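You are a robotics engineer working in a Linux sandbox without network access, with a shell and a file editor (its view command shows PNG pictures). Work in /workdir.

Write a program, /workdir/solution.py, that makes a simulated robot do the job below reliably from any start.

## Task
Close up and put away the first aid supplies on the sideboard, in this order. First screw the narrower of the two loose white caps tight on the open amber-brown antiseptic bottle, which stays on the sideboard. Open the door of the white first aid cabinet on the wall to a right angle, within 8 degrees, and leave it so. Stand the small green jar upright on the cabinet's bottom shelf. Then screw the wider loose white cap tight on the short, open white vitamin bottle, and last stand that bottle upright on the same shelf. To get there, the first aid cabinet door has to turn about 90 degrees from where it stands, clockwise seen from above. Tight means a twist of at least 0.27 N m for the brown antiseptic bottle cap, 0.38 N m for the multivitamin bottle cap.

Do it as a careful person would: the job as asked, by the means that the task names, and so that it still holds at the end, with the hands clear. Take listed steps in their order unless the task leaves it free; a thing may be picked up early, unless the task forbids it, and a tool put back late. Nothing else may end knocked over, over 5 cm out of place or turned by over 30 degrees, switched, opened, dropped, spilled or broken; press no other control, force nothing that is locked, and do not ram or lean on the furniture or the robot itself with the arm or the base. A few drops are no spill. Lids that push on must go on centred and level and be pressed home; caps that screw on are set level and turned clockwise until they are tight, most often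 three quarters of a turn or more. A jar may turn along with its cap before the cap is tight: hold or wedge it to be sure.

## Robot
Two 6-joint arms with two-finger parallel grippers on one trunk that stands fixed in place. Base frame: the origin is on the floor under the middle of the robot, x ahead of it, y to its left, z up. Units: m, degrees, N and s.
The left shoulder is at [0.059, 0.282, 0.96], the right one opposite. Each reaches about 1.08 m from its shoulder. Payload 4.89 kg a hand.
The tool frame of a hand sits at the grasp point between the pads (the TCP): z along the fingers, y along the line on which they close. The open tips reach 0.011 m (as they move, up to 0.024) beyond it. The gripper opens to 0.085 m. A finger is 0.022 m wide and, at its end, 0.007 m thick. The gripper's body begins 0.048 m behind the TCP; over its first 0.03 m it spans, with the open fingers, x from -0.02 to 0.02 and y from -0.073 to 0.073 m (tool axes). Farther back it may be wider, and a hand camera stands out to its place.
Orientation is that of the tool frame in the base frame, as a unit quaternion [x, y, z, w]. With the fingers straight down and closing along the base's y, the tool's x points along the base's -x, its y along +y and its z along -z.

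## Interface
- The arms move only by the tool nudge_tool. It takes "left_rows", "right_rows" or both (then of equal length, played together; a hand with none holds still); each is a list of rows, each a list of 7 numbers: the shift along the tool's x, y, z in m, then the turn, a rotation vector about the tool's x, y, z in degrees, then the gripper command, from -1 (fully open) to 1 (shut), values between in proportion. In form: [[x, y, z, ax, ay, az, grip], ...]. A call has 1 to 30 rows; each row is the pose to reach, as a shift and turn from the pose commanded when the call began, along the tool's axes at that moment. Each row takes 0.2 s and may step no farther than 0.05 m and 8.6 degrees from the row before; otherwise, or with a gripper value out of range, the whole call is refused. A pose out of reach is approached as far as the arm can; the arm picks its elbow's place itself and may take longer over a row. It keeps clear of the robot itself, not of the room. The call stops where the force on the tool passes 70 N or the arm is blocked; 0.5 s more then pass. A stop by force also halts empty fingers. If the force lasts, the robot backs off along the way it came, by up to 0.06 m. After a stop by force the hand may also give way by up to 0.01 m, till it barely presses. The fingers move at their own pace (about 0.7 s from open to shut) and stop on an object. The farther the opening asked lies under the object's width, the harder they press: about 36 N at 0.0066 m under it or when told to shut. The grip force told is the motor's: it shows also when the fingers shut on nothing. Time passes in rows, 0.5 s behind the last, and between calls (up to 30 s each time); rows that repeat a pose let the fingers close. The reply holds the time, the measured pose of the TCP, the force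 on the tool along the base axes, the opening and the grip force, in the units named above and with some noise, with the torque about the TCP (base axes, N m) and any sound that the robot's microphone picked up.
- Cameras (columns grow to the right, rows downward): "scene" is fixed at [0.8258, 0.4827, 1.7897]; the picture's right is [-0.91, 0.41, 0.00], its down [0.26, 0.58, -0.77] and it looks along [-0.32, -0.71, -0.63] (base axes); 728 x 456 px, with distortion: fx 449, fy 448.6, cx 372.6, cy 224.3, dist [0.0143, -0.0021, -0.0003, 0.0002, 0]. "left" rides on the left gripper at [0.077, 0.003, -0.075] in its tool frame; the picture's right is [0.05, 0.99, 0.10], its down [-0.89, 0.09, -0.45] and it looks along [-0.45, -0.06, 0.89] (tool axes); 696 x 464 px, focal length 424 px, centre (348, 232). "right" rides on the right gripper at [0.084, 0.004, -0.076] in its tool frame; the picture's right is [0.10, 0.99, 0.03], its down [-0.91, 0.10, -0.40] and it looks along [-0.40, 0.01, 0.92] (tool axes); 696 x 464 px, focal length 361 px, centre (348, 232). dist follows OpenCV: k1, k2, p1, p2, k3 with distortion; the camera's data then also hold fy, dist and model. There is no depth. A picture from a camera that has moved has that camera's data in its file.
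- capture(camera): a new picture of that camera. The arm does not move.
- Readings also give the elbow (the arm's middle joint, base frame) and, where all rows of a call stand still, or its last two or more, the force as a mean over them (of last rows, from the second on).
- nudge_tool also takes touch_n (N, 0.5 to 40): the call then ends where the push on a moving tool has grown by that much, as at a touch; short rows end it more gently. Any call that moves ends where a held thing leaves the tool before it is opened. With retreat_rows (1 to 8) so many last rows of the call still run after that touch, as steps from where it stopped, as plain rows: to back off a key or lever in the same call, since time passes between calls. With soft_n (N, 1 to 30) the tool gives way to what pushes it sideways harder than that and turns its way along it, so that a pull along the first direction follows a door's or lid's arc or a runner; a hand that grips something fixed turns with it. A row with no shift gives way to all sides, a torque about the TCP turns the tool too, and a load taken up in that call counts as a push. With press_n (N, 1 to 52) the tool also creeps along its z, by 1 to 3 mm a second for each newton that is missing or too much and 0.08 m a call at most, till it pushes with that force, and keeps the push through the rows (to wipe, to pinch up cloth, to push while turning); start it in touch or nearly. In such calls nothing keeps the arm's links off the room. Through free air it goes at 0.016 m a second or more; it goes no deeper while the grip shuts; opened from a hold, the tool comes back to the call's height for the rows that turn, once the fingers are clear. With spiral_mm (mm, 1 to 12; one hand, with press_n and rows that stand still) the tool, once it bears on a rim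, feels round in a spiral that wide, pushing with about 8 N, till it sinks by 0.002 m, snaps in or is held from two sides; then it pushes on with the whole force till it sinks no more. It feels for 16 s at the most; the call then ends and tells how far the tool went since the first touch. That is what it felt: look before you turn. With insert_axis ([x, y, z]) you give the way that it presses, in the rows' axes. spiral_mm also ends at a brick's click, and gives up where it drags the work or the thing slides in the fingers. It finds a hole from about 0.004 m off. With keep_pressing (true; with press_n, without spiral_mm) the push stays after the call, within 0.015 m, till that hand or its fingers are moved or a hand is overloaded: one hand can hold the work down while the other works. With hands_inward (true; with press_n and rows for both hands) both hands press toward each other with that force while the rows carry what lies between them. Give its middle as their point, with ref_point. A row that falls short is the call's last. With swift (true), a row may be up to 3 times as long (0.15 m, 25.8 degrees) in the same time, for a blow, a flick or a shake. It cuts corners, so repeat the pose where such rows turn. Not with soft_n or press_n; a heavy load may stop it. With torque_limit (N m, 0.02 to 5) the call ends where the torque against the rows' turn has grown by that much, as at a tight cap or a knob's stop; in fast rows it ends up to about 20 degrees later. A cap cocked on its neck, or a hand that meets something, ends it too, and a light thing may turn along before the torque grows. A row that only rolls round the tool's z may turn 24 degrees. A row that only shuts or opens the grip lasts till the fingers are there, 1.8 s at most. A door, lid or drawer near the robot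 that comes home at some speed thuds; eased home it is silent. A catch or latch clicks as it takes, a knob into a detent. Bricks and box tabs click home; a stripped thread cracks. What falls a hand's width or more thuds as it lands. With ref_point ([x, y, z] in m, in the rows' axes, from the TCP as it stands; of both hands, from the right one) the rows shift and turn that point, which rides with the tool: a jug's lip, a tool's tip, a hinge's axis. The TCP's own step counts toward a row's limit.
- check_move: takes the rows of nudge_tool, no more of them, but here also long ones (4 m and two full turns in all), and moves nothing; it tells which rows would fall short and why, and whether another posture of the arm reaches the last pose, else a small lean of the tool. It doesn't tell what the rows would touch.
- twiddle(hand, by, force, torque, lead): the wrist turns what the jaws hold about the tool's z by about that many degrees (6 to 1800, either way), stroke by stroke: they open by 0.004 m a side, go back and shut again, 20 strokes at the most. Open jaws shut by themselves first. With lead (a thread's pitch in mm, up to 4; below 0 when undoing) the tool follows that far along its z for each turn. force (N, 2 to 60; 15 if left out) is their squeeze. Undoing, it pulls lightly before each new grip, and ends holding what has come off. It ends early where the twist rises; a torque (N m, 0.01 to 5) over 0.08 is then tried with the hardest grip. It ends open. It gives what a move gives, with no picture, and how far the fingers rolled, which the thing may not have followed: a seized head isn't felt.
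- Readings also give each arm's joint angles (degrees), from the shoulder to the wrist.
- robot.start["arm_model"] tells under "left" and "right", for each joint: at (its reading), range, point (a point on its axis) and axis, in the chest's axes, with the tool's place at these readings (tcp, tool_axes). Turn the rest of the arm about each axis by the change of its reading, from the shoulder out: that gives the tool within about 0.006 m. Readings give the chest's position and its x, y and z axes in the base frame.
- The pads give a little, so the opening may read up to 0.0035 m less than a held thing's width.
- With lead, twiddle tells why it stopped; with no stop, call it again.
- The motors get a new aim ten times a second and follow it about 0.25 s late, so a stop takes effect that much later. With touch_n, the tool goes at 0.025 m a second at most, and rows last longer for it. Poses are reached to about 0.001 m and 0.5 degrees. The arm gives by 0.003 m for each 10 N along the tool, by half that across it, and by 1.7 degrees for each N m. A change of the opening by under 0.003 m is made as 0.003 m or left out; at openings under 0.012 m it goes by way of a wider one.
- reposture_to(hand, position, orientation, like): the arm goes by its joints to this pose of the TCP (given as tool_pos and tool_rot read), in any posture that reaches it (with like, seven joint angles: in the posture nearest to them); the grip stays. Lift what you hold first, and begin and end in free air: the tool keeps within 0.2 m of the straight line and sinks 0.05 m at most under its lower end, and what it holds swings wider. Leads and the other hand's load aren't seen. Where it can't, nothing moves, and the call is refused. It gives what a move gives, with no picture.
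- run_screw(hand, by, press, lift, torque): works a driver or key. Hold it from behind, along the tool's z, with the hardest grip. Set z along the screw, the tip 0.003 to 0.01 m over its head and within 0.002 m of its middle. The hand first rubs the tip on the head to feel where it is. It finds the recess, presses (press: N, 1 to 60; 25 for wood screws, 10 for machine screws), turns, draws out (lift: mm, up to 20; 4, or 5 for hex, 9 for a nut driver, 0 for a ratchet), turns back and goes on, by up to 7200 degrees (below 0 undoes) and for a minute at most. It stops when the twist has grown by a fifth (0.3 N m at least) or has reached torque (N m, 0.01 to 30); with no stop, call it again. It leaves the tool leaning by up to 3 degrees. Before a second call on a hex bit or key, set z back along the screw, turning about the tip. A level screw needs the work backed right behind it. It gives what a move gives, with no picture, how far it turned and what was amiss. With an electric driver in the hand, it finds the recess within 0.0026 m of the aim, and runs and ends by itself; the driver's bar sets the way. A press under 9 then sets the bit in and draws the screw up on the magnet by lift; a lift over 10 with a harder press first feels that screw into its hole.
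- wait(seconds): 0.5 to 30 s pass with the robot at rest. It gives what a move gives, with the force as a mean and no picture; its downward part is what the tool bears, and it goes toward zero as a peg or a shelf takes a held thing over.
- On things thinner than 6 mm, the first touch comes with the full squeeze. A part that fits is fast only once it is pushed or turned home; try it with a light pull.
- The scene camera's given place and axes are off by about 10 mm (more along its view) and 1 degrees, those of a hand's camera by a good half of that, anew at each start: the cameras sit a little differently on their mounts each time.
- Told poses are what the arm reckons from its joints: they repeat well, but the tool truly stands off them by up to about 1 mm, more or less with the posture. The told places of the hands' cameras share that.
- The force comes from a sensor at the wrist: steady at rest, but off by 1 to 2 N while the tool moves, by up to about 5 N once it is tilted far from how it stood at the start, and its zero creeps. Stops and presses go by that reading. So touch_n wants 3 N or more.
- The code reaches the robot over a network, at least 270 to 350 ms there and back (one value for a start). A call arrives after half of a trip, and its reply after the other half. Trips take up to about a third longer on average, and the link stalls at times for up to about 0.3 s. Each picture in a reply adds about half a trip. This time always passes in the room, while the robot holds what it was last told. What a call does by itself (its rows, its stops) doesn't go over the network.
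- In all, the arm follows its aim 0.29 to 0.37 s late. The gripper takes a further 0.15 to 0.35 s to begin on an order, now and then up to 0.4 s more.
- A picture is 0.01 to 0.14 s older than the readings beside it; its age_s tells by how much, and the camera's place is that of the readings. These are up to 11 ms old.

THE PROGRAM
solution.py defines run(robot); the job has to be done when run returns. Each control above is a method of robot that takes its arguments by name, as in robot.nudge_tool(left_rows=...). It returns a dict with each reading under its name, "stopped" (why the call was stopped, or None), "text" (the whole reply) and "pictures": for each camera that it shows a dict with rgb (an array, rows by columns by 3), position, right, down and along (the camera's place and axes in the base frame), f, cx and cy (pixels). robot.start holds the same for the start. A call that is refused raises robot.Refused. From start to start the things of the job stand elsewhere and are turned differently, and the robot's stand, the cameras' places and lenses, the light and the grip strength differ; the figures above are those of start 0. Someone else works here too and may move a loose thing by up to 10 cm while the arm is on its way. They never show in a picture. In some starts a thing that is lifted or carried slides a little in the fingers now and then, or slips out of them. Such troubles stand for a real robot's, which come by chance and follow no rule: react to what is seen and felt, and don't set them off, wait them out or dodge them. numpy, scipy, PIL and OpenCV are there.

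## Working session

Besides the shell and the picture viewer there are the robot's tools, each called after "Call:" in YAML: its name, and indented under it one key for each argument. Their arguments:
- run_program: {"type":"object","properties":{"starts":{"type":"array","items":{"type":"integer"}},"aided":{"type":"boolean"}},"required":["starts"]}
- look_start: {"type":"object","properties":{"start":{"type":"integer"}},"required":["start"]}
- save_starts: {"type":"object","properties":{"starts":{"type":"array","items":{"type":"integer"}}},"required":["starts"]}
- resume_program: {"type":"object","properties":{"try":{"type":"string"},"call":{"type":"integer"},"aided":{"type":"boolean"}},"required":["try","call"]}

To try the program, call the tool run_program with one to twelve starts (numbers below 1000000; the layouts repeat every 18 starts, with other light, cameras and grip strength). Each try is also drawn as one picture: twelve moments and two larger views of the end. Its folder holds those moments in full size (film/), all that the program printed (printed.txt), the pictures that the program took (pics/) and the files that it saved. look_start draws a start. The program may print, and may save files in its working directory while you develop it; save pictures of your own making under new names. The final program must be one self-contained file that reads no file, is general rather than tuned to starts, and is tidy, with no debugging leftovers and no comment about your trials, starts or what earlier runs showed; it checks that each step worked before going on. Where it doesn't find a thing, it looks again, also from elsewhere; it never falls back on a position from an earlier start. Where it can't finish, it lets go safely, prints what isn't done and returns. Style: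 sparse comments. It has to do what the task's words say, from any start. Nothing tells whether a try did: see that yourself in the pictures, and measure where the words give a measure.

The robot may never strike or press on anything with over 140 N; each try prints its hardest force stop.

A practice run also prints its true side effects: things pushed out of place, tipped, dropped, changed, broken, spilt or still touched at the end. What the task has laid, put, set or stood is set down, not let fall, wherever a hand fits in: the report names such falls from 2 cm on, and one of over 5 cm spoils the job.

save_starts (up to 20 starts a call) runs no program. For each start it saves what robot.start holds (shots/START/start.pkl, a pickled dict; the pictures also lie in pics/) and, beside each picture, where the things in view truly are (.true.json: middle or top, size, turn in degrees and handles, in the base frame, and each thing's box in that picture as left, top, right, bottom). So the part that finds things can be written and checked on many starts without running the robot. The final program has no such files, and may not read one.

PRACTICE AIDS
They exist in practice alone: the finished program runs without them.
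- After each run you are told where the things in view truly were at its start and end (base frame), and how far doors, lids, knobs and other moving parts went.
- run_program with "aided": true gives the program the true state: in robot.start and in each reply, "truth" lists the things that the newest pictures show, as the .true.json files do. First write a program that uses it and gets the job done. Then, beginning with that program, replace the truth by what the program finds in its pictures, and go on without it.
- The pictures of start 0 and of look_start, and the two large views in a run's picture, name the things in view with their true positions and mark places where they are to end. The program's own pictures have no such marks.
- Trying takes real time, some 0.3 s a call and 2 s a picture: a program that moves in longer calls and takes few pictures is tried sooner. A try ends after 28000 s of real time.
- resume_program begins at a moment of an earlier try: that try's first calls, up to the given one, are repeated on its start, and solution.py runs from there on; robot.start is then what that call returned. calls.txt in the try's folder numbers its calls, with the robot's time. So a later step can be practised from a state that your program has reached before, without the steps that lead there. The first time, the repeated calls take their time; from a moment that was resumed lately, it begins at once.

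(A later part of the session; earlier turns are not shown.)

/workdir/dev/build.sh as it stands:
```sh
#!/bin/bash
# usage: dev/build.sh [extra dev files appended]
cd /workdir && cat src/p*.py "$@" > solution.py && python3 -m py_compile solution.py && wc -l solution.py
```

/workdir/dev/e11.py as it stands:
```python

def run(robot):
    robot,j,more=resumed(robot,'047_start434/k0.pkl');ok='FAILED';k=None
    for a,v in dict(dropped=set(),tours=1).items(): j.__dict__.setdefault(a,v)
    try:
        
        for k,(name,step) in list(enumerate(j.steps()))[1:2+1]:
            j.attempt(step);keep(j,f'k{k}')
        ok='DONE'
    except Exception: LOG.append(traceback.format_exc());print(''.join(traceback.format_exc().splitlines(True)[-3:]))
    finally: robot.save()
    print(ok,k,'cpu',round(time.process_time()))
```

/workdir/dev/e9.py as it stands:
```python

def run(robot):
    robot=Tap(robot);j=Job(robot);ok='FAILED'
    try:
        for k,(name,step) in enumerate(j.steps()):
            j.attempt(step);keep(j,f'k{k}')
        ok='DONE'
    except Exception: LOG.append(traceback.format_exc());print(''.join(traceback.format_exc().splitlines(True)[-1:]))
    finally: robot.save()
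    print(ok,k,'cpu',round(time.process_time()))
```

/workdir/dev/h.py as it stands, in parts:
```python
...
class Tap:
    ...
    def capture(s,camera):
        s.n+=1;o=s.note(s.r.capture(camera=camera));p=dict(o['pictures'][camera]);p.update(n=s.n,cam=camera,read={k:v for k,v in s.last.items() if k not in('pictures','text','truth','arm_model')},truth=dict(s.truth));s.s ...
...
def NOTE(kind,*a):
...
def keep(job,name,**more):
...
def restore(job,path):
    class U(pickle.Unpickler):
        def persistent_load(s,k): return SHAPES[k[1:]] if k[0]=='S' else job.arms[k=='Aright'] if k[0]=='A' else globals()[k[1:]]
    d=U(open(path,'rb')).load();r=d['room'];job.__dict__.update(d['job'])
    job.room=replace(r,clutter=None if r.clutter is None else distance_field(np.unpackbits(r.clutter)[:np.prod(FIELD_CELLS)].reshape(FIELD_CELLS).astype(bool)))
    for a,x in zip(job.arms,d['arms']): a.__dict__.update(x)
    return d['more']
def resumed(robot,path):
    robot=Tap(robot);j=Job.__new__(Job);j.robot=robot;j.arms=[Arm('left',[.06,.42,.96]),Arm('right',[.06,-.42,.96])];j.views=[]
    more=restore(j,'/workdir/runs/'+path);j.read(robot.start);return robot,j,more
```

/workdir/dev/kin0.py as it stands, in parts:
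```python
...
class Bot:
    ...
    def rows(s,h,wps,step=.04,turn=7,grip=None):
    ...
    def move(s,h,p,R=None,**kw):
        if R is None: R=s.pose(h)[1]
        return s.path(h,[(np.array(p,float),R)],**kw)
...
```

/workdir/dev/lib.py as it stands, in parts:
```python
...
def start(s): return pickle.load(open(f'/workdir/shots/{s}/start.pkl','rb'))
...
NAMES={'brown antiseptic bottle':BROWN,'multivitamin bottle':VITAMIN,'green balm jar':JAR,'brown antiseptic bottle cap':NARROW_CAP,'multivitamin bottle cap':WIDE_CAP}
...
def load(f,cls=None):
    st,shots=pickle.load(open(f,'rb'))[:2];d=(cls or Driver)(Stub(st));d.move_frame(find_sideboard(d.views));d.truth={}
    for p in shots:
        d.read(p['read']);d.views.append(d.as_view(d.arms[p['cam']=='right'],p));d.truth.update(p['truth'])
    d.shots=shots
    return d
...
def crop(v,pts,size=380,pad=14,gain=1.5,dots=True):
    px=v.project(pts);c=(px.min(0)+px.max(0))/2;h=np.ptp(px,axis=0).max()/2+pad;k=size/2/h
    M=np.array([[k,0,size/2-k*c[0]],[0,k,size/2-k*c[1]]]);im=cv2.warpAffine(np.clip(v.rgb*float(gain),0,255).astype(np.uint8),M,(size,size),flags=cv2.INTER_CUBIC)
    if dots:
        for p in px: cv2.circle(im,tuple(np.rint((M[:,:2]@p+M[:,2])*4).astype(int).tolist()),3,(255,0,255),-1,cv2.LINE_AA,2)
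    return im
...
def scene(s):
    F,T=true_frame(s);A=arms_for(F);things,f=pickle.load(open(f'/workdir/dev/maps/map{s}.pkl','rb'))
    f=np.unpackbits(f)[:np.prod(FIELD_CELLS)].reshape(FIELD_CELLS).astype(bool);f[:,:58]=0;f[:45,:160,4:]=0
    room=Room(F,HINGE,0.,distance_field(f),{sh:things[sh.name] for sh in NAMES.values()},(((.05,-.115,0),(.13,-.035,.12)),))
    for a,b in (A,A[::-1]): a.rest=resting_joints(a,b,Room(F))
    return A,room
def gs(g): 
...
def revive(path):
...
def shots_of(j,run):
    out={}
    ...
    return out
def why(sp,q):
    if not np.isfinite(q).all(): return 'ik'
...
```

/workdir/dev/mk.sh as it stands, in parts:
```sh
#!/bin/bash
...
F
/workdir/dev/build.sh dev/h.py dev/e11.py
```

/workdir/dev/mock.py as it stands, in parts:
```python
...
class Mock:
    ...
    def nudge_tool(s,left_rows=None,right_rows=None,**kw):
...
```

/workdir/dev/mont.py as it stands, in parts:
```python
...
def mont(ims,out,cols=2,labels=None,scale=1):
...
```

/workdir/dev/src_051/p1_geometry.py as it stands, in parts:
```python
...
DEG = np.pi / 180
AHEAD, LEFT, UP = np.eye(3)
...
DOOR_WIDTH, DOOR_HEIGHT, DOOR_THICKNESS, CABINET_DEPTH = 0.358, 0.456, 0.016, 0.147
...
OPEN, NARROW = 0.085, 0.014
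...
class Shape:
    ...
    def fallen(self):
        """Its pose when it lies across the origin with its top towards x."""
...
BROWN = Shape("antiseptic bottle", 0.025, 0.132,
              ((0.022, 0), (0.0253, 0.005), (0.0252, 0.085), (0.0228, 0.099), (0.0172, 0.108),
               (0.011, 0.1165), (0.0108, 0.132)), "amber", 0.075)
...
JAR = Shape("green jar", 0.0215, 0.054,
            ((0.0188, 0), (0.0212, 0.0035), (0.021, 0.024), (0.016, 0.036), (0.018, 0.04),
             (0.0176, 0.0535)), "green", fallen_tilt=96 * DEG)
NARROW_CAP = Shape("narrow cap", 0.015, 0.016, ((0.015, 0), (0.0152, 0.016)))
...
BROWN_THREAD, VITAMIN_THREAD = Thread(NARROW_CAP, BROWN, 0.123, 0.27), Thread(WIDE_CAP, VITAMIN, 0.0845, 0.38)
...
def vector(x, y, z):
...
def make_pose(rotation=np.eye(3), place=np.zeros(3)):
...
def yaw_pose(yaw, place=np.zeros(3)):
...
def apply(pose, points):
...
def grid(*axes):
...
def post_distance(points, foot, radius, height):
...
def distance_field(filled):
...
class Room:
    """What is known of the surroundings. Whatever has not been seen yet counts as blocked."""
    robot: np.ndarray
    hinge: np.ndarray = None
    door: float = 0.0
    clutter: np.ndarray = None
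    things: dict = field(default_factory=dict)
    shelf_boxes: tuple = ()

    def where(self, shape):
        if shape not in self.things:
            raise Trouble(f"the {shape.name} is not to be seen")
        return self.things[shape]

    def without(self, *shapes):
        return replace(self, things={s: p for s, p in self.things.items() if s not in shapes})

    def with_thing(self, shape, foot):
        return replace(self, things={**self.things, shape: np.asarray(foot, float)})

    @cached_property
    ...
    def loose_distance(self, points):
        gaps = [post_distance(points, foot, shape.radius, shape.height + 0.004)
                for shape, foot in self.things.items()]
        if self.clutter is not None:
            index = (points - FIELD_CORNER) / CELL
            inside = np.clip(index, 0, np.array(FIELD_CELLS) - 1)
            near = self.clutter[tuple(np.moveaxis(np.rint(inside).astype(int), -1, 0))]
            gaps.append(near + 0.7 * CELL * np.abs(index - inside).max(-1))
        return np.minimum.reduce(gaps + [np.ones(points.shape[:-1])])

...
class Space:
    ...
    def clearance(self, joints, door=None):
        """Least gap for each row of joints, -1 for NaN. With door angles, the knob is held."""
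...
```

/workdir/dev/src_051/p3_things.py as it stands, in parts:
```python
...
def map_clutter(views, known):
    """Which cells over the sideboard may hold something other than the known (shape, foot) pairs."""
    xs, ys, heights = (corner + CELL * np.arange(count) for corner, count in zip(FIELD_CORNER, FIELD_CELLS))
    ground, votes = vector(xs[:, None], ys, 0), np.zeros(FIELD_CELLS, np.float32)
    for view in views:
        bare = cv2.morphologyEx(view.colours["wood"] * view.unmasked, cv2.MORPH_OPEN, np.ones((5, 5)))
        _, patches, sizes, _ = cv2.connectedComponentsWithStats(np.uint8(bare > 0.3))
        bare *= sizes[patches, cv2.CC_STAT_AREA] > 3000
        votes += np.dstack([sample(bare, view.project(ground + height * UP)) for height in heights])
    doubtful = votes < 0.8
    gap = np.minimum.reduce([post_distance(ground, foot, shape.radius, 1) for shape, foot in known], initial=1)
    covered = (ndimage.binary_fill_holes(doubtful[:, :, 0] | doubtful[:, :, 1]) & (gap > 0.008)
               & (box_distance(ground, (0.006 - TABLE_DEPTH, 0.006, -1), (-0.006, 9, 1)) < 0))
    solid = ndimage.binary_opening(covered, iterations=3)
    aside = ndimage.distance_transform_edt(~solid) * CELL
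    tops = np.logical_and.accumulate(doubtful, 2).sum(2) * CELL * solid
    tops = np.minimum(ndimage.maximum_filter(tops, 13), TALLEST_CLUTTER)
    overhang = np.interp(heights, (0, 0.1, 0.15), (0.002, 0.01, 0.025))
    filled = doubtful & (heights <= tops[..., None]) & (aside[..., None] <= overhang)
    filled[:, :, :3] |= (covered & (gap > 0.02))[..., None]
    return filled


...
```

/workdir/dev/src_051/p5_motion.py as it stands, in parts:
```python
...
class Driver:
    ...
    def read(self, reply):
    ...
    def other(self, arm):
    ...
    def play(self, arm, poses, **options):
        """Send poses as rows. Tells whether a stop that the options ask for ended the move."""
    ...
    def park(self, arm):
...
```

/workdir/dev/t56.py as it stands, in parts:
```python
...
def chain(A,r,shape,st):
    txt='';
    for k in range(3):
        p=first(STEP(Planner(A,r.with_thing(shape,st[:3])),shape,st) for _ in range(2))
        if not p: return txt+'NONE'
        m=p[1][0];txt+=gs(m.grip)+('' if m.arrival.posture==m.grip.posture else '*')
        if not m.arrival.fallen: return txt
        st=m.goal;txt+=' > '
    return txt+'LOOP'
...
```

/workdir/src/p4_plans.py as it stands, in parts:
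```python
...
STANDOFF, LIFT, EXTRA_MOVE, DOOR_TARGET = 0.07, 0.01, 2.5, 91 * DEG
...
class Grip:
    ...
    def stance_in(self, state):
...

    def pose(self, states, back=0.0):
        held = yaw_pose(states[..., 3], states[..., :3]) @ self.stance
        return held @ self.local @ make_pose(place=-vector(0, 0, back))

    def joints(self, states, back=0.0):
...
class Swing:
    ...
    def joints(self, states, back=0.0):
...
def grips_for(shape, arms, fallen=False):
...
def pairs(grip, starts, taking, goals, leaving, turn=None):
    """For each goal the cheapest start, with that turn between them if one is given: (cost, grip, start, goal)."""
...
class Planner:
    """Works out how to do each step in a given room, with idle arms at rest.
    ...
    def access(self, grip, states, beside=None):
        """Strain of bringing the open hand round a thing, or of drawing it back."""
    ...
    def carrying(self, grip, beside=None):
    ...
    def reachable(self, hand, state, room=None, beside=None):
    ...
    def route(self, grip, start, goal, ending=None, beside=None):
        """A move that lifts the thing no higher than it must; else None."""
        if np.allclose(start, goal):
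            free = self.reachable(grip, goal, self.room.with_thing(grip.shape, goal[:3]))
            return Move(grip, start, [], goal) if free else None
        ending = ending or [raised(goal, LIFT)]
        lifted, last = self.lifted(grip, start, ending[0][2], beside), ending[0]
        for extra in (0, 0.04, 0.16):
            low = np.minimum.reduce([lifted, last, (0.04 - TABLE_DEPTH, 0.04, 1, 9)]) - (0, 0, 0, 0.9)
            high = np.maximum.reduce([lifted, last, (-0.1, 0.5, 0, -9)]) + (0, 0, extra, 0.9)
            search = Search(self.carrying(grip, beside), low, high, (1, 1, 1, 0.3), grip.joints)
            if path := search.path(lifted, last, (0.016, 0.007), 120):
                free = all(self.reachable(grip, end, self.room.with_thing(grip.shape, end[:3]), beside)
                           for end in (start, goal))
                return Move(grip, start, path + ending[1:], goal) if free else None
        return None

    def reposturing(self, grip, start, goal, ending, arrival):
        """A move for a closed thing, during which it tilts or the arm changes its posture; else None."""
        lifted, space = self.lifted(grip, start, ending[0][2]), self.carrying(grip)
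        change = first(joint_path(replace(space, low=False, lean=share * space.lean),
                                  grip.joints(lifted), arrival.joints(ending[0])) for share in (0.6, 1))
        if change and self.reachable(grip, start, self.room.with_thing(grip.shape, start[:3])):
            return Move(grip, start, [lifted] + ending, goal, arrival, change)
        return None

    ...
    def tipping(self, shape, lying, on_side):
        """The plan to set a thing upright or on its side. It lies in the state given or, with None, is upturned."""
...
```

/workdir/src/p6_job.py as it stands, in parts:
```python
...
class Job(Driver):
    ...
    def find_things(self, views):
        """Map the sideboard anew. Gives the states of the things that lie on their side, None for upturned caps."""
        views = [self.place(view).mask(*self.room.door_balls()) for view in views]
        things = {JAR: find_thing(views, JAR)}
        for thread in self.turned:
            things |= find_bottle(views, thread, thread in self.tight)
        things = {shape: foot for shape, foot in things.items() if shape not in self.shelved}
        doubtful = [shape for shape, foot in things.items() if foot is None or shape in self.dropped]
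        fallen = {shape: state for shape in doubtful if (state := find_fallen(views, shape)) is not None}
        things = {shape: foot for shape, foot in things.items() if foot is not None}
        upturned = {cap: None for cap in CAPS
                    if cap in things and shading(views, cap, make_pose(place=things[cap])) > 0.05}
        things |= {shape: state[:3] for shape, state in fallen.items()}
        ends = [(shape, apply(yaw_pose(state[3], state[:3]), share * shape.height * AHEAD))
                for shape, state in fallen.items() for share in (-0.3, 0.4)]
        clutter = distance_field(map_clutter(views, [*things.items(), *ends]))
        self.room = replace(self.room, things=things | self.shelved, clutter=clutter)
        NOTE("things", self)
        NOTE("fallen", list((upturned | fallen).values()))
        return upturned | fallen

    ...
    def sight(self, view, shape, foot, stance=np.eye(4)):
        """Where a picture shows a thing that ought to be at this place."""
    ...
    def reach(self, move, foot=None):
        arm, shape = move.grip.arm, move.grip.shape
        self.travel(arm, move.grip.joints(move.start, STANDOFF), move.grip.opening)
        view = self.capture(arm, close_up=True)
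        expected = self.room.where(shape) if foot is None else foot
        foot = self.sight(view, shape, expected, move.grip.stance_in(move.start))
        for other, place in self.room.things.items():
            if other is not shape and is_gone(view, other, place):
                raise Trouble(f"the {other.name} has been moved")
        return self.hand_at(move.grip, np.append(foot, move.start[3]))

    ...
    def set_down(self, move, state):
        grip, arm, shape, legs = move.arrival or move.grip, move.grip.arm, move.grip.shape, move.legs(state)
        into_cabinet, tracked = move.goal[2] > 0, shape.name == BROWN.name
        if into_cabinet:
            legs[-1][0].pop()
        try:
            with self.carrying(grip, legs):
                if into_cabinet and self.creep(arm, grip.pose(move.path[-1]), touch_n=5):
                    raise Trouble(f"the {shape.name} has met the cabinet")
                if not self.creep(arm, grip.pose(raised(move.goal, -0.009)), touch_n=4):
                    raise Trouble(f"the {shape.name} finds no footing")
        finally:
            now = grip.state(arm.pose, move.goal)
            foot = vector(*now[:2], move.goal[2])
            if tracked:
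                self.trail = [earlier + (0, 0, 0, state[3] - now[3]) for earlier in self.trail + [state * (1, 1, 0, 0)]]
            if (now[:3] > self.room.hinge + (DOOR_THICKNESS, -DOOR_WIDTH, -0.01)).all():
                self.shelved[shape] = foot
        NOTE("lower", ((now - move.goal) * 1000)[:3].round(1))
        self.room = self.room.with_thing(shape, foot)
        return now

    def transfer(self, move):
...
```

```bash
cd /workdir/dev && pkill -f t56.py; cat > t57.py <<'E'
from lib import *
for s,st in ((1,[-.18,.26,0,18*DEG]),(14,[-.19,.37,0,-12*DEG])):
    A,room=scene(s);Bc=BROWN_THREAD.closed;st=np.array(st)
    r=room.without(BROWN,NARROW_CAP)
    m=Planner(A,r.with_thing(Bc,st[:3])).tipping(Bc,st,True)[1][0];st=m.goal;print(s,'goal',st)
    P=Planner(A,r.with_thing(Bc,st[:3]))
    def rep(grip,start,goal,ending,arrival):
        lifted,space=P.lifted(grip,start,ending[0][2]),P.carrying(grip);sp=replace(space,low=False)
        q=np.array([grip.joints(lifted),arrival.joints(ending[0])])
        print(gs(grip),arrival.posture,'lift',lifted[2].round(3),ending[0].round(2),'gaps',sp.clearance(q),why(sp,q[0]),why(sp,q[1]),'reach',P.reachable(grip,start,P.room),why(P.space(grip.arm,grip.opening),grip.joints(start,STANDOFF)))
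    P.reposturing=rep;P.tipping(Bc,st,False)
E
OMP_NUM_THREADS=1 timeout 500 python3 t57.py | cut -c1-190
```

```text
1 goal [-0.256   0.28    0.      0.1745]
r(1, 1) p3+ (1, 1) lift 0.08 [-0.31  0.13  0.08  2.09] gaps [0.0377 0.0614] loose/b71:38 loose/b69:61 reach False loose/b60:-4
r(1, 1) p3+ (-1, 1) lift 0.08 [-0.23  0.28  0.08  1.22] gaps [0.0377 0.071 ] loose/b71:38 trunk/b0:72 reach False loose/b60:-4
l(1, 1) p3+ (-1, 1) lift 0.08 [-0.31  0.13  0.08 -0.7 ] gaps [0.0377 0.056 ] loose/b71:38 loose/b35:56 reach False loose/b60:-4
l(1, 1) p12+ (1, 1) lift 0.08 [-0.33  0.07  0.08  0.  ] gaps [0.0186 0.0563] door/b32:19 loose/b26:66 reach False loose/b46:-6
r(1, 1) p12+ (1, 1) lift 0.08 [-0.28  0.25  0.08  2.09] gaps [0.0186 0.0356] door/b32:19 door/b29:41 reach False loose/b46:-6
l(1, 1) p12+ (-1, 1) lift 0.08 [-0.31  0.13  0.08 -0.7 ] gaps [0.0186 0.0614] door/b32:19 loose/b72:61 reach False loose/b46:-6
r(1, 1) p12+ (-1, 1) lift 0.08 [-0.23  0.25  0.08  1.22] gaps [0.0186 0.071 ] door/b32:19 trunk/b0:72 reach False loose/b46:-6
14 goal [-0.231   0.31    0.     -0.5236]
r(1, 1) p3+ (1, 1) lift 0.08 [-0.26  0.19  0.08  2.09] gaps [0.0239 0.0187] door/b32:24 loose/b70:19 reach False loose/b46:-4
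r(1, 1) p3+ (-1, 1) lift 0.08 [-0.16  0.25  0.08  1.05] gaps [0.0239 0.0428] door/b32:24 loose/b67:43 reach False loose/b46:-4
```

```bash
cd /workdir && python3 - <<'P'
def sub(f,a,b):
    s=open(f).read();assert s.count(a)==1,(f,a,s.count(a));open(f,'w').write(s.replace(a,b))
f='src/p1_geometry.py'
sub(f,'''    things: dict = field(default_factory=dict)
''','''    things: dict = field(default_factory=dict)
    lying: dict = field(default_factory=dict)  # headings of the things that lie on their side
''')
sub(f,'''    def with_thing(self, shape, foot):
        return replace(self, things={**self.things, shape: np.asarray(foot, float)})
''','''    def with_thing(self, shape, foot, heading=None):
        return replace(self, things=self.things | {shape: np.asarray(foot, float)}, lying=self.lying | {shape: heading})

    @cached_property
    def posts(self):
        """Foot, radius and height of upright posts that cover the things."""
        posts = []
        for shape, foot in self.things.items():
            if self.lying.get(shape) is None:
                posts.append((foot, shape.radius, shape.height))
            else:
                parts = apply(yaw_pose(self.lying[shape], foot), shape.height * vector([-0.3, 0, 0.4], 0, 0))
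                posts += [(part, shape.radius, 2 * shape.radius) for part in parts]
        return posts
''')
sub(f,'''        gaps = [post_distance(points, foot, shape.radius, shape.height + 0.004)
                for shape, foot in self.things.items()]''','''        gaps = [post_distance(points, foot, radius, height + 0.004) for foot, radius, height in self.posts]''')
f='src/p3_things.py'
sub(f,'other than the known (shape, foot) pairs."""','other than the known posts."""')
sub(f,"post_distance(ground, foot, shape.radius, 1) for shape, foot in known]","post_distance(ground, foot, radius, 1) for foot, radius, _ in known]")
f='src/p4_plans.py'
sub(f,'''    def pose(self, states, back=0.0):
        held = ''','''    def placed(self, room, state):
        return room.with_thing(self.shape, state[:3], state[3] if self.fallen else None)

    def pose(self, states, back=0.0):
        held = ''')
sub(f,"if change and self.reachable(grip, start, self.room.with_thing(grip.shape, start[:3])):","if change and self.reachable(grip, start, grip.placed(self.room, start)):")
sub(f,"free = self.reachable(grip, goal, self.room.with_thing(grip.shape, goal[:3]))","free = self.reachable(grip, goal, grip.placed(self.room, goal))")
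sub(f,'''                free = all(self.reachable(grip, end, self.room.with_thing(grip.shape, end[:3]), beside)
                           for end in (start, goal))''','''                free = all(self.reachable(grip, end, grip.placed(self.room, end), beside) for end in (start, goal))''')
f='src/p6_job.py'
sub(f,'''        things |= {shape: state[:3] for shape, state in fallen.items()}
        ends = [(shape, apply(yaw_pose(state[3], state[:3]), share * shape.height * AHEAD))
                for shape, state in fallen.items() for share in (-0.3, 0.4)]
        clutter = distance_field(map_clutter(views, [*things.items(), *ends]))
        self.room = replace(self.room, things=things | self.shelved, clutter=clutter)
''','''        room = replace(self.room, things=things, lying={})
        for shape, state in fallen.items():
            room = room.with_thing(shape, state[:3], state[3])
        clutter = distance_field(map_clutter(views, room.posts))
        self.room = replace(room, things=room.things | self.shelved, clutter=clutter)
''')
sub(f,'''            now = grip.state(arm.pose, move.goal)
            foot = vector(*now[:2], move.goal[2])
            if tracked:
                self.trail = [earlier + (0, 0, 0, state[3] - now[3]) for earlier in self.trail + [state * (1, 1, 0, 0)]]
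            if (now[:3] > self.room.hinge + (DOOR_THICKNESS, -DOOR_WIDTH, -0.01)).all():
                self.shelved[shape] = foot
        NOTE("lower", ((now - move.goal) * 1000)[:3].round(1))
        self.room = self.room.with_thing(shape, foot)
        return now
''','''            x, y, z, yaw = grip.state(arm.pose, move.goal)
            now = np.array([x, y, move.goal[2], yaw])
            if tracked:
                self.trail = [earlier + (0, 0, 0, state[3] - yaw) for earlier in self.trail + [state * (1, 1, 0, 0)]]
            if ((x, y, z) > self.room.hinge + (DOOR_THICKNESS, -DOOR_WIDTH, -0.01)).all():
                self.shelved[shape] = now[:3]
        NOTE("lower", (((x, y, z) - move.goal[:3]) * 1000).round(1))
        self.room = grip.placed(self.room, now)
        return now
''')
sub(f,'''        arm, shape = move.grip.arm, move.grip.shape
        self.park(self.other(arm))
        with self.reach(move) as state:
            stance = (move.arrival or move.grip).stance_in(self.set_down(move, state))
        foot = self.sight(self.capture(arm, close_up=True), shape, self.room.where(shape), stance)
        self.room = self.room.with_thing(shape, foot)
''','''        grip = move.arrival or move.grip
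        self.park(self.other(grip.arm))
        with self.reach(move) as state:
            state = self.set_down(move, state)
        foot = self.sight(self.capture(grip.arm, close_up=True), grip.shape, state[:3], grip.stance_in(state))
        self.room = grip.placed(self.room, np.append(foot, state[3]))
''')
f='dev/h.py'
sub(f,"r=d['room'];job","r=d['room'];r.__dict__.setdefault('lying',{});job")
P
cd dev && (OMP_NUM_THREADS=1 OPENBLAS_NUM_THREADS=1 nohup python3 t56.py 'range(18)' > /tmp/t56c.out 2>&1 &) ; sleep 570; cat /tmp/t56c.out | sed 's/(1,1)//g'
```

```text
multiprocessing.pool.RemoteTraceback: 
"""
Traceback (most recent call last):
  File "/workdir/dev/t56.py", line 16, in one
    r0=room.without(BROWN,NARROW_CAP).with_thing(Bc,room.things[BROWN])
  File "/workdir/src/p1_geometry.py", line 317, in with_thing
    return replace(self, things=self.things | {shape: np.asarray(foot, float)}, lying=self.lying | {shape: heading})
                                                                                      ~~~~~~~~~~~^~~~~~~~~~~~~~~~~~
TypeError: unsupported operand type(s) for |: 'tuple' and 'dict'
"""

The above exception was the direct cause of the following exception:

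Traceback (most recent call last):
  File "/workdir/dev/t56.py", line 29, in <module>
    for l in Pool(2).imap(one,eval(sys.argv[1])): L.append(l);print(l.replace(", ",",").replace("  "," "),flush=True)
             ~~~~~~~~~~~~^^^^^^^^^^^^^^^^^^^^^^^
TypeError: unsupported operand type(s) for |: 'tuple' and 'dict'
```

```bash
cd /workdir && python3 - <<'P'
def sub(f,a,b):
    s=open(f).read();assert s.count(a)==1,(f,a,s.count(a));open(f,'w').write(s.replace(a,b))
sub('dev/lib.py',"for sh in NAMES.values()},(((.05","for sh in NAMES.values()},{},(((.05")
sub('dev/t56.py',"r.with_thing(shape,st[:3])","r.with_thing(shape,st[:3],st[3])")
f='src/p6_job.py'
sub(f,'''            x, y, z, yaw = grip.state(arm.pose, move.goal)
            now = np.array([x, y, move.goal[2], yaw])
            if tracked:
                self.trail = [earlier + (0, 0, 0, state[3] - yaw) for earlier in self.trail + [state * (1, 1, 0, 0)]]
            if ((x, y, z) > self.room.hinge + (DOOR_THICKNESS, -DOOR_WIDTH, -0.01)).all():
                self.shelved[shape] = now[:3]
        NOTE("lower", (((x, y, z) - move.goal[:3]) * 1000).round(1))
        self.room = grip.placed(self.room, now)
''','''            now = grip.state(arm.pose, move.goal)
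            foot = vector(*now[:2], move.goal[2])
            if tracked:
                self.trail = [earlier + (0, 0, 0, state[3] - now[3]) for earlier in self.trail + [state * (1, 1, 0, 0)]]
            if (now[:3] > self.room.hinge + (DOOR_THICKNESS, -DOOR_WIDTH, -0.01)).all():
                self.shelved[shape] = foot
        NOTE("lower", ((now - move.goal) * 1000)[:3].round(1))
        self.room = grip.placed(self.room, np.append(foot, now[3]))
''')
sub(f,'''        foot = self.sight(self.capture(grip.arm, close_up=True), grip.shape, state[:3], grip.stance_in(state))
''','''        view = self.capture(grip.arm, close_up=True)
        foot = self.sight(view, grip.shape, self.room.where(grip.shape), grip.stance_in(state))
''')
P
cd dev && (OMP_NUM_THREADS=1 OPENBLAS_NUM_THREADS=1 nohup python3 t56.py 'range(18)' > /tmp/t56c.out 2>&1 &) ; sleep 20; for i in $(seq 55); do pgrep -f 'python3 t56.py' >/dev/null || break; grep -q Error /tmp/t56c.out && break; sleep 10; done; cat /tmp/t56c.out | sed 's/(1,1)//g'
```

```text
(no output)
```

```bash
for i in $(seq 56); do tail -1 /tmp/t56c.out | grep -q '^\[\|Error' && break; sleep 10; done; cat /tmp/t56c.out | sed 's/(1,1)//g'
```

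```text
0 [-0.22 0.2 ] -165 r(-1,1) p29- 6s | [-0.37 0.41] 149 l p36- 7s | [-0.17 0.11] 83 r p-24- > r p35- 29s
1 [-0.3  0.41] -37 l p-42+ > r p21+ 26s | [-0.15 0.22] -28 r p-24- > r p8+ 30s | [-0.18 0.26] 18 r p-24- > r p3+ 31s
2 [-0.35 0.33] 82 r p-6+ > l p37- 29s | [-0.33 0.12] -81 r p36- 6s | [-0.22 0.31] -126 l p35- 5s
3 [-0.24 0.14] -24 r p-6+ > r p29- 28s | [-0.26 0.16] 84 r p25+ 6s | [-0.21 0.21] -179 r p35- 5s
4 [-0.35 0.33] -44 r p37- 6s | [-0.19 0.17] 134 r p25+ 6s | [-0.33 0.33] 74 l p24+ 5s
5 [-0.18 0.41] 6 l p-60+ > r p21+ 33s | [-0.3  0.12] -42 r p36- 6s | [-0.14 0.35] -96 NONE 59s
6 [-0.25 0.23] -47 NONE 30s | [-0.21 0.23] 65 NONE 37s | [-0.37 0.47] 118 l p3+ 11s
7 [-0.23 0.44] 99 r p-24+ > l p37- 27s | [-0.32 0.21] 134 r p36- 5s | [-0.37 0.41] 107 l p35- 6s
8 [-0.27 0.24] -141 l p37- 7s | [-0.26 0.19] -87 r p36- 6s | [-0.34 0.24] -78 r p35- 5s
9 [-0.17 0.21] 37 NONE 44s | [-0.19 0.37] 150 NONE 54s | [-0.27 0.28] -157 l p35- 6s
10 [-0.15 0.18] 118 NONE 32s | [-0.34 0.29] -131 r p36- 4s | [-0.21 0.42] -27 l p-6- > l p3+ 26s
11 [-0.34 0.29] 37 r p-6- > l p37- 34s | [-0.36 0.16] 154 r p36- 7s | [-0.19 0.35] 4 r p-6- > r p3+ 39s
12 [-0.33 0.23] -97 r p37- 5s | [-0.22 0.14] 143 r p36- 6s | [-0.17 0.1 ] 15 r p-24- > r p3+ 33s
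13 [-0.23 0.1 ] 148 r p29- 5s | [-0.14 0.21] 113 r p24- 6s | [-0.18 0.29] -91 NONE 44s
14 [-0.18 0.24] 73 r p-24+ > l p29- 31s | [-0.17 0.34] 17 r p-42- > r p8+ 38s | [-0.19 0.37] -12 l p-6- > r p3+ 33s
15 [-0.21 0.41] -56 NONE 46s | [-0.36 0.32] -127 r p36- 7s | [-0.2  0.23] -15 l p-42- > r p3+ 33s
16 [-0.24 0.26] -146 r p37- 6s | [-0.19 0.17] 70 r p-60+ > r p15+ 37s | [-0.28 0.21] 164 r p24+ 6s
17 [-0.18 0.16] 21 r p-42- > r p29- 31s | [-0.29 0.18] -41 r p15+ 8s | [-0.37 0.2 ] 37 r p24+ 6s
[4, 2, 2]
```

```bash
cd /workdir && dev/build.sh dev/h.py dev/e9.py
```

```text
2234 solution.py
```

Call:
run_program:
  starts: [500005]

```text
start 500005: the program ran to its end; ended at 596 s after 163 calls; force stops 0; side effects: none; picture: runs/052_start500005/film.png
truly, at the start (base frame, m): brown antiseptic bottle middle [0.873, -0.108, 0.872], turned 160.0 degrees; first aid cabinet door middle [0.874, -0.007, 1.355], turned to 0.0 degrees (shut 0.0, open 105.0); green balm jar middle [0.714, 0.15, 0.831], turned 96.0 degrees; multivitamin bottle middle [0.645, 0.087, 0.854], turned -95.0 degrees
truly, at the end (base frame, m): brown antiseptic bottle middle [0.874, -0.108, 0.872], turned 161.0 degrees; first aid cabinet door middle [0.697, 0.182, 1.355], turned to 92.2 degrees (shut 0.0, open 105.0); green balm jar middle [0.917, -0.001, 1.163], turned -34.0 degrees; bottom first aid cabinet shelf top [0.947, -0.01, 1.138], turned -93.0 degrees; multivitamin bottle middle [0.916, -0.09, 1.186], turned -96.0 degrees
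truly, parts that move: first aid cabinet door turns from 0 (shut) to 105 (open) degrees: 0 at the start, 0 to 92.2 on the way, 92.2 at the end; kitchen scale tare button slides from 0 (shut) to 2 (open) mm: -0 at the start, -0 to -0 on the way, -0 at the end; surface cleaner bottle trigger turns from 0 (shut) to 20 (open) degrees: -0 at the start, -0 to -0 on the way, -0 at the end; right sideboard door turns from 0 (shut) to 108 (open) degrees: 0 at the start, 0 to 0 on the way, 0 at the end
DONE 9 cpu 87
```

```bash
cd /workdir && dev/mk.sh 052_start500005/k5.pkl 6 9 'print(robot.start["stopped"],robot.start["right_width"],robot.start["right_force"],j.arms[1].pose[:3,3],[v for q,v in robot.start.items() if "sound" in q or "heard" in q]);[a.__dict__.update(aim=a.pose,opening=round(a.width,3)) for a in j.arms];j.dropped.add(JAR);j.recover();keep(j,"rec")'
```

```text
2236 solution.py
```

Call:
resume_program:
  try: "051_start500005"
  call: 109

```text
start 500005: the program ran to its end; ended at 741 s after 97 calls; force stops 0; side effects: balm jar tipped; balm jar was dropped, not set down; green balm jar was let fall 5 cm into its place; picture: runs/053_start500005/film.png
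truly, at the start (base frame, m): brown antiseptic bottle middle [0.873, -0.108, 0.872], turned 160.0 degrees; first aid cabinet door middle [0.874, -0.007, 1.355], turned to 0.0 degrees (shut 0.0, open 105.0); green balm jar middle [0.714, 0.15, 0.831], turned 96.0 degrees; multivitamin bottle middle [0.645, 0.087, 0.854], turned -95.0 degrees
truly, at the end (base frame, m): brown antiseptic bottle middle [0.874, -0.108, 0.872], turned 161.0 degrees; first aid cabinet door middle [0.697, 0.183, 1.355], turned to 92.4 degrees (shut 0.0, open 105.0); green balm jar middle [0.683, 0.19, 0.827], turned -27.0 degrees; bottom first aid cabinet shelf top [0.947, -0.01, 1.138], turned -93.0 degrees; multivitamin bottle middle [0.645, 0.087, 0.854], turned -95.0 degrees; multivitamin bottle cap middle [0.685, -0.051, 0.815], turned 91.0 degrees; brown antiseptic bottle cap middle [0.874, -0.108, 0.933], turned -20.0 degrees; white tablet middle [0.654, 0.079, 0.812], turned 79.0 degrees; white tablet middle [0.645, 0.087, 0.812], turned 79.0 degrees; white tablet middle [0.636, 0.095, 0.812], turned 79.0 degrees; white tablet middle [0.656, 0.091, 0.812], turned 79.0 degrees; white tablet middle [0.647, 0.098, 0.812], turned 79.0 degrees; lid middle [0.94, -0.001, 0.935], turned -137.0 degrees; box of plasters middle [0.953, 0.098, 1.19], turned -92.0 degrees
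truly, parts that move: first aid cabinet door turns from 0 (shut) to 105 (open) degrees: 0 at the start, 0 to 92.4 on the way, 92.4 at the end; kitchen scale tare button slides from 0 (shut) to 2 (open) mm: -0 at the start, -0 to -0 on the way, -0 at the end; surface cleaner bottle trigger turns from 0 (shut) to 20 (open) degrees: -0 at the start, -0 to -0 on the way, -0 at the end; right sideboard door turns from 0 (shut) to 108 (open) degrees: 0 at the start, 0 to 0 on the way, 0 at the end
stopped in row 6 (right hand): the held thing left the tool; the commanded pose is now the measured one 0.0288 [-0.2, 3.1, -1.3] [-0.2247  0.3404  0.1866] []
# 69 nudge_tool {'stopped': 'stopped in row 7 (right hand): the held thing left the tool'}
  File "solution.py", line 1980, in plan
    raise Trouble("no free way was found")
<run_path>.Trouble: no free way was found

FAILED None cpu 158
```

```bash
cd /workdir && cut -c1-200 runs/053_start500005/log.txt | head -40; ls runs/053_start500005/pics/*.png | xargs -n1 basename | tr '\n' ' '; ls runs/053_start500005
```

```text
angle 92.0 [-0.76 -0.06 0.5 ]
things [('anti', [-133, 148, 0]), ('vita', [-374, 326, 0]), ('wide', [-324, 191, 0]), ('gree', [-300, 406, 0])]
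fallen [array([-0.2998, 0.4061, 0. , -0.6283])]
plan l(1, 1) p-42+ lean96 y-36>-50 [-0.3 0.41] d0.00
sight #28 green jar agr 0.72 wood 0.00 off [-20.3 15.2 24.2] err [nan nan nan] None
held # 30 0.0408
held # 33 0.0408
lower [ 0.1 0.2 -0.3]
sight #37 green jar agr 0.67 wood 0.00 off [-15.5 18.2 24. ] err [nan nan nan] None
angle 92.2 [-0.76 -0.06 0.5 ]
things [('anti', [-133, 148, 0]), ('vita', [-374, 326, 0]), ('wide', [-324, 191, 0]), ('gree', [-299, 405, 0])]
fallen [array([-0.2993, 0.4049, 0. , -0.8378])]
plan r(1, 1) p21+ lean98 y-48>140 [-0.33 0.1 ] d0.31
sight #65 green jar agr 0.71 wood 0.00 off [-15.2 17.9 24. ] err [nan nan nan] None
held # 67 0.0412
# 69 nudge_tool {'stopped': 'stopped in row 7 (right hand): the held thing left the tool'}
held # 69 0.0288
angle 92.0 [-0.76 -0.06 0.5 ]
things [('anti', [-132, 148, 0]), ('vita', [-374, 326, 0]), ('wide', [-324, 191, 0]), ('gree', [-343, 431, 0])]
fallen [array([-0.3434, 0.4309, 0. , 0.8727])]
plan NONE
Traceback (most recent call last):
  File "solution.py", line 2230, in run
    print(robot.start["stopped"],robot.start["right_width"],robot.start["right_force"],j.arms[1].pose[:3,3],[v for q,v in robot.start.items() if "sound" in q or "heard" in q]);[a.__dict__.update(aim=a
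                                                                                                                                                                                                        
  File "solution.py", line 1842, in recover
    moves = self.plan(Planner.righting, *fallen.popitem())
  File "solution.py", line 1980, in plan
    raise Trouble("no free way was found")
<run_path>.Trouble: no free way was found

143_right.png 147_left.png 149_left.png 153_left.png 155_left.png 160_right.png 162_right.png 164_right.png 166_right.png 171_left.png 181_left.png 186_right.png 191_left.png 193_left.png 196_left.png 199_left.png 203_right.png 205_right.png 207_right.png 209_right.png 212_right.png 224_right.png 229_left.png 231_left.png 234_left.png 236_left.png 240_right.png 242_right.png 244_right.png 246_right.png calls.txt
film
film.png
log.txt
pics
printed.txt
rec.pkl
shots.pkl
solution.py
```

View /workdir/runs/053_start500005/film.png

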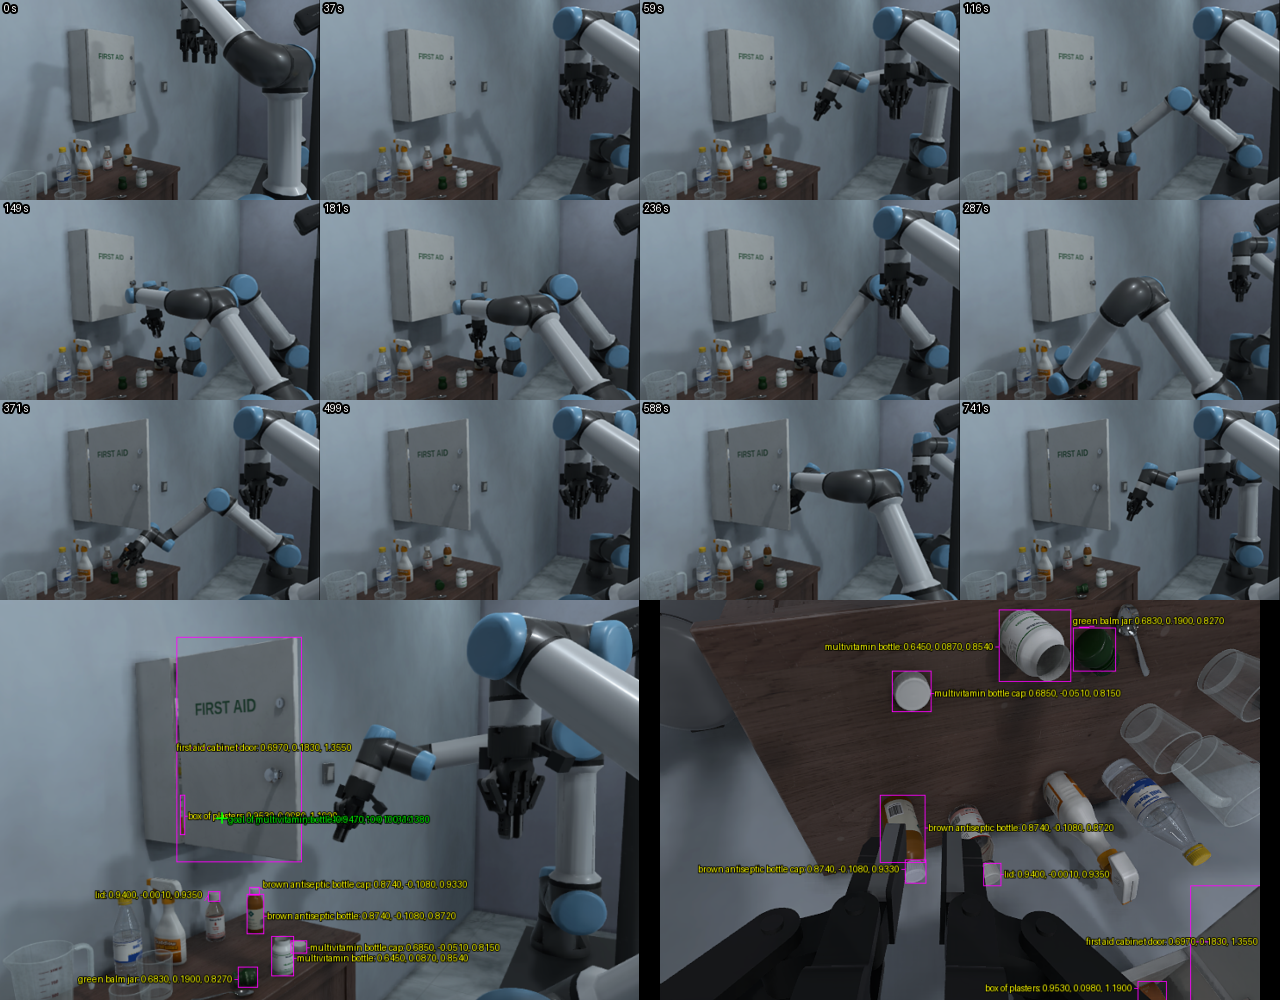

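```bash
cd /workdir/dev && cat > t58.py <<'E'
from lib import *
j=revive('052_start500005/k5.pkl');R=pickle.load(open('/workdir/runs/053_start500005/rec.pkl','rb'));a=j.arms[1]
for n in (66,67,68,69,70):
    k,args,o=R[n];j.read(o);print(n,k,round(o['clock'],1),a.pose[:3,3],'z',a.pose[:3,2].round(2),'w',a.width,o.get('right_finger_force'),a.force.round(1),a.torque.round(2),{q:v for q,v in o.items() if 'left' not in q and 'right' not in q and 'chest' not in q and q!='clock' and v})
print(np.array(R[69][1]['right_rows'])[:9].round(3))
V=shots_of(j,'053_start500005');ns=sorted(V);j.dropped={JAR}
f=j.find_things([V[n] for n in ns[-8:]]);st=f[JAR];print(st)
j.robot=type('X',(),dict(n=0,last={'clock':0}));keep(j,'/workdir/runs/053_start500005/end')
P=Planner(j.arms,j.room)
for g in grips_for(JAR,j.arms,True):
    if g.posture==(1,1):
        sp=P.space(g.arm,g.opening,j.room.without(JAR),low=True);print(gs(g),P.access(g,st[None]).round(1),[why(sp,g.joints(st,b)) for b in (0,.07)])
mont([crop(V[n],st[:3]+grid([-.07,.07],[-.07,.07],[0]),dots=False) for n in ns[-8:]]+[V[65].rgb[42:422,158:538]*2],'/workdir/dev/m.png',3)
E
python3 t58.py | cut -c1-220
```

```text
66 nudge_tool 647.6 [-0.2949  0.401   0.0278] z [-0.31  0.34 -0.89] w 0.0568 0.0 [1.1 1.3 1.9] [-0.25  0.04  0.13] {}
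67 nudge_tool 649.6 [-0.295   0.4009  0.0278] z [-0.31  0.34 -0.89] w 0.0412 96.5 [1.  1.1 2. ] [-0.26  0.07  0.15] {}
68 nudge_tool 652.3 [-0.2951  0.4006  0.1074] z [-0.31  0.34 -0.89] w 0.0412 96.6 [1.  1.4 1.1] [-0.24  0.04  0.1 ] {}
69 nudge_tool 654.3 [-0.3079  0.4043  0.1198] z [-0.32  0.39 -0.86] w 0.0288 0.1 [1.4 1.9 1.7] [-0.3   0.09  0.19] {'stopped': 'stopped in row 7 (right hand): the held thing left the tool; the commanded pose is now the m
70 wait 655.6 [-0.3079  0.4043  0.1197] z [-0.32  0.39 -0.86] w 0.0288 0.5 [1.4 1.4 1.6] [-0.24  0.1   0.17] {}
[[-0.001  0.001 -0.     0.155 -0.042  1.175  0.316]
 [-0.003  0.001 -0.001  0.318 -0.564  4.02   0.316]
 [-0.006  0.003 -0.002  0.516 -1.363  8.285  0.316]
 [-0.009  0.004 -0.003  0.657 -2.178 12.549  0.316]
 [-0.012  0.005 -0.004  0.741 -3.008 16.81   0.316]
 [-0.014  0.007 -0.005  0.765 -3.849 21.069  0.316]
 [-0.017  0.008 -0.006  0.731 -4.701 25.325  0.316]
 [-0.02   0.01  -0.008  0.636 -5.561 29.577  0.316]
 [-0.023  0.011 -0.009  0.48  -6.427 33.825  0.316]]
[-0.3434  0.4309  0.      0.8727]
l(1, 1) p21+ [inf] ['loose/b32:-11', 'loose/b34:-0']
l(1, 1) p30+ [inf] ['loose/b32:-45', 'loose/b34:-38']
l(1, 1) p37- [inf] ['loose/b32:-51', 'loose/b34:-42']
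l(1, 1) p48- [inf] ['loose/b26:-55', 'loose/b35:-42']
l(1, 1) p60+ [inf] ['loose/b27:-51', 'loose/b35:-42']
l(1, 1) p80- [inf] ['loose/b30:-47', 'ik']
l(1, 1) p29- [inf] ['loose/b32:-42', 'loose/b34:-33']
l(1, 1) p-60+ [inf] ['loose/b37:-22', 'loose/b55:-30']
l(1, 1) p-60- [inf] ['loose/b37:-22', 'loose/b41:-30']
l(1, 1) p-42+ [inf] ['loose/b37:-8', 'loose/b55:-3']
l(1, 1) p-42- [inf] ['loose/b37:-8', 'loose/b41:-3']
l(1, 1) p-24+ [inf] ['loose/b52:-0', 'door/b28:-33']
l(1, 1) p-24- [inf] ['loose/b38:-1', 'door/b28:-33']
l(1, 1) p-6+ [inf] ['door/b32:-14', 'door/b32:-54']
l(1, 1) p-6- [inf] ['door/b32:-14', 'door/b32:-54']
l(1, 1) p12+ [inf] ['loose/b52:-2', 'door/b29:17']
l(1, 1) p12- [inf] ['loose/b63:-2', 'door/b29:17']
r(1, 1) p21+ [inf] ['ik', 'ik']
r(1, 1) p30+ [inf] ['ik', 'ik']
r(1, 1) p37- [inf] ['ik', 'ik']
r(1, 1) p48- [inf] ['ik', 'ik']
r(1, 1) p60+ [inf] ['ik', 'ik']
r(1, 1) p80- [inf] ['ik', 'ik']
r(1, 1) p29- [inf] ['ik', 'ik']
r(1, 1) p-60+ [inf] ['ik', 'ik']
r(1, 1) p-60- [inf] ['loose/b37:-22', 'loose/b41:-30']
r(1, 1) p-42+ [inf] ['ik', 'loose/b55:-3']
r(1, 1) p-42- [inf] ['loose/b37:-8', 'loose/b41:-3']
r(1, 1) p-24+ [inf] ['loose/b52:-0', 'door/b33:20']
r(1, 1) p-24- [inf] ['loose/b38:-1', 'door/b33:20']
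r(1, 1) p-6+ [inf] ['ik', 'ik']
r(1, 1) p-6- [inf] ['door/b32:-14', 'door/b32:-54']
r(1, 1) p12+ [inf] ['ik', 'ik']
r(1, 1) p12- [inf] ['ik', 'ik']
```

View /workdir/dev/m.png

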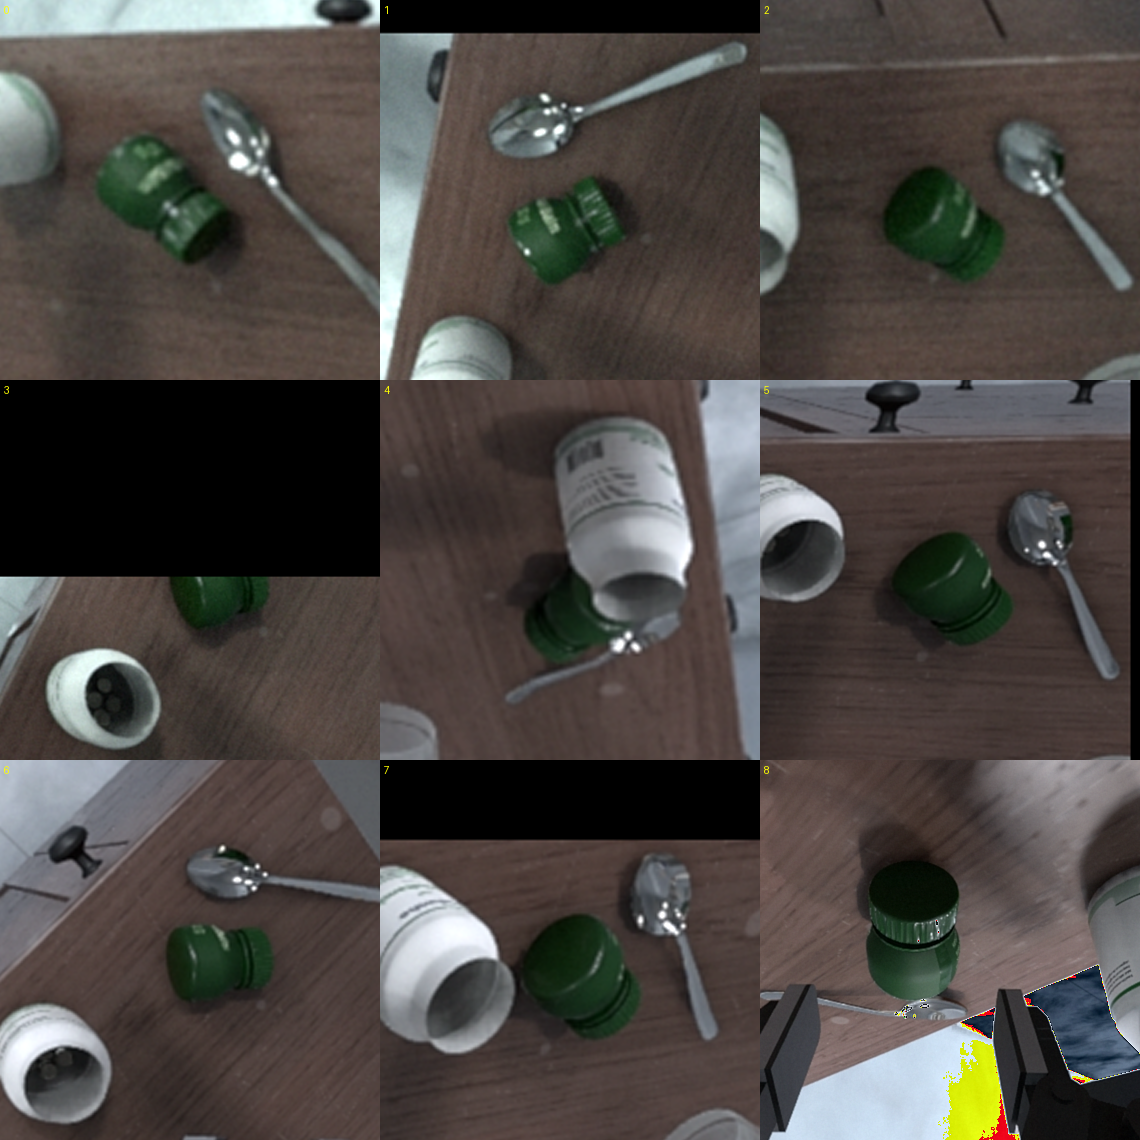

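```bash
cd /workdir && grep -n " 647.6 \| 649.6 \| 652.3 " runs/053_start500005/calls.txt; cat > dev/e13.py <<'E'

def run(robot):
    robot,j,more=resumed(robot,'052_start500005/k5.pkl');a=j.arms[1]
    R=pickle.load(open('/workdir/runs/053_start500005/rec.pkl','rb'))
    def show(t):
        j.capture(a,True);x=robot.truth.get('green balm jar');o=robot.last
        print(t,(apply(np.linalg.inv(a.pose)@j.room.robot,np.array(x['centre']))*1e3).round(1),x.get('tilt'),a.width,o['right_finger_force'],a.pose[2,3].round(3),(o['stopped'] or '')[:70])
    show('open')
    for n in (67,68): j.read(robot.nudge_tool(**R[n][1]));show(n)
    a.aim=a.pose;rows=np.array(R[69][1]['right_rows']);a.opening=(1-rows[0,6])*OPEN/2
    poses=a.aim@make_pose(Rotation.from_rotvec(rows[:,3:6],degrees=True).as_matrix(),rows[:,:3])
    try:
        for part in (poses[:3],poses[3:6],poses[6:12],poses[12:],poses[::-1],poses,poses[::-1]): j.play(a,part);show(len(part))
    except Trouble: show('trouble')
E
dev/build.sh dev/h.py dev/e13.py
```

```text
175:175 647.6 s nudge_tool
176:176 649.6 s nudge_tool
177:177 652.3 s nudge_tool
2238 solution.py
```

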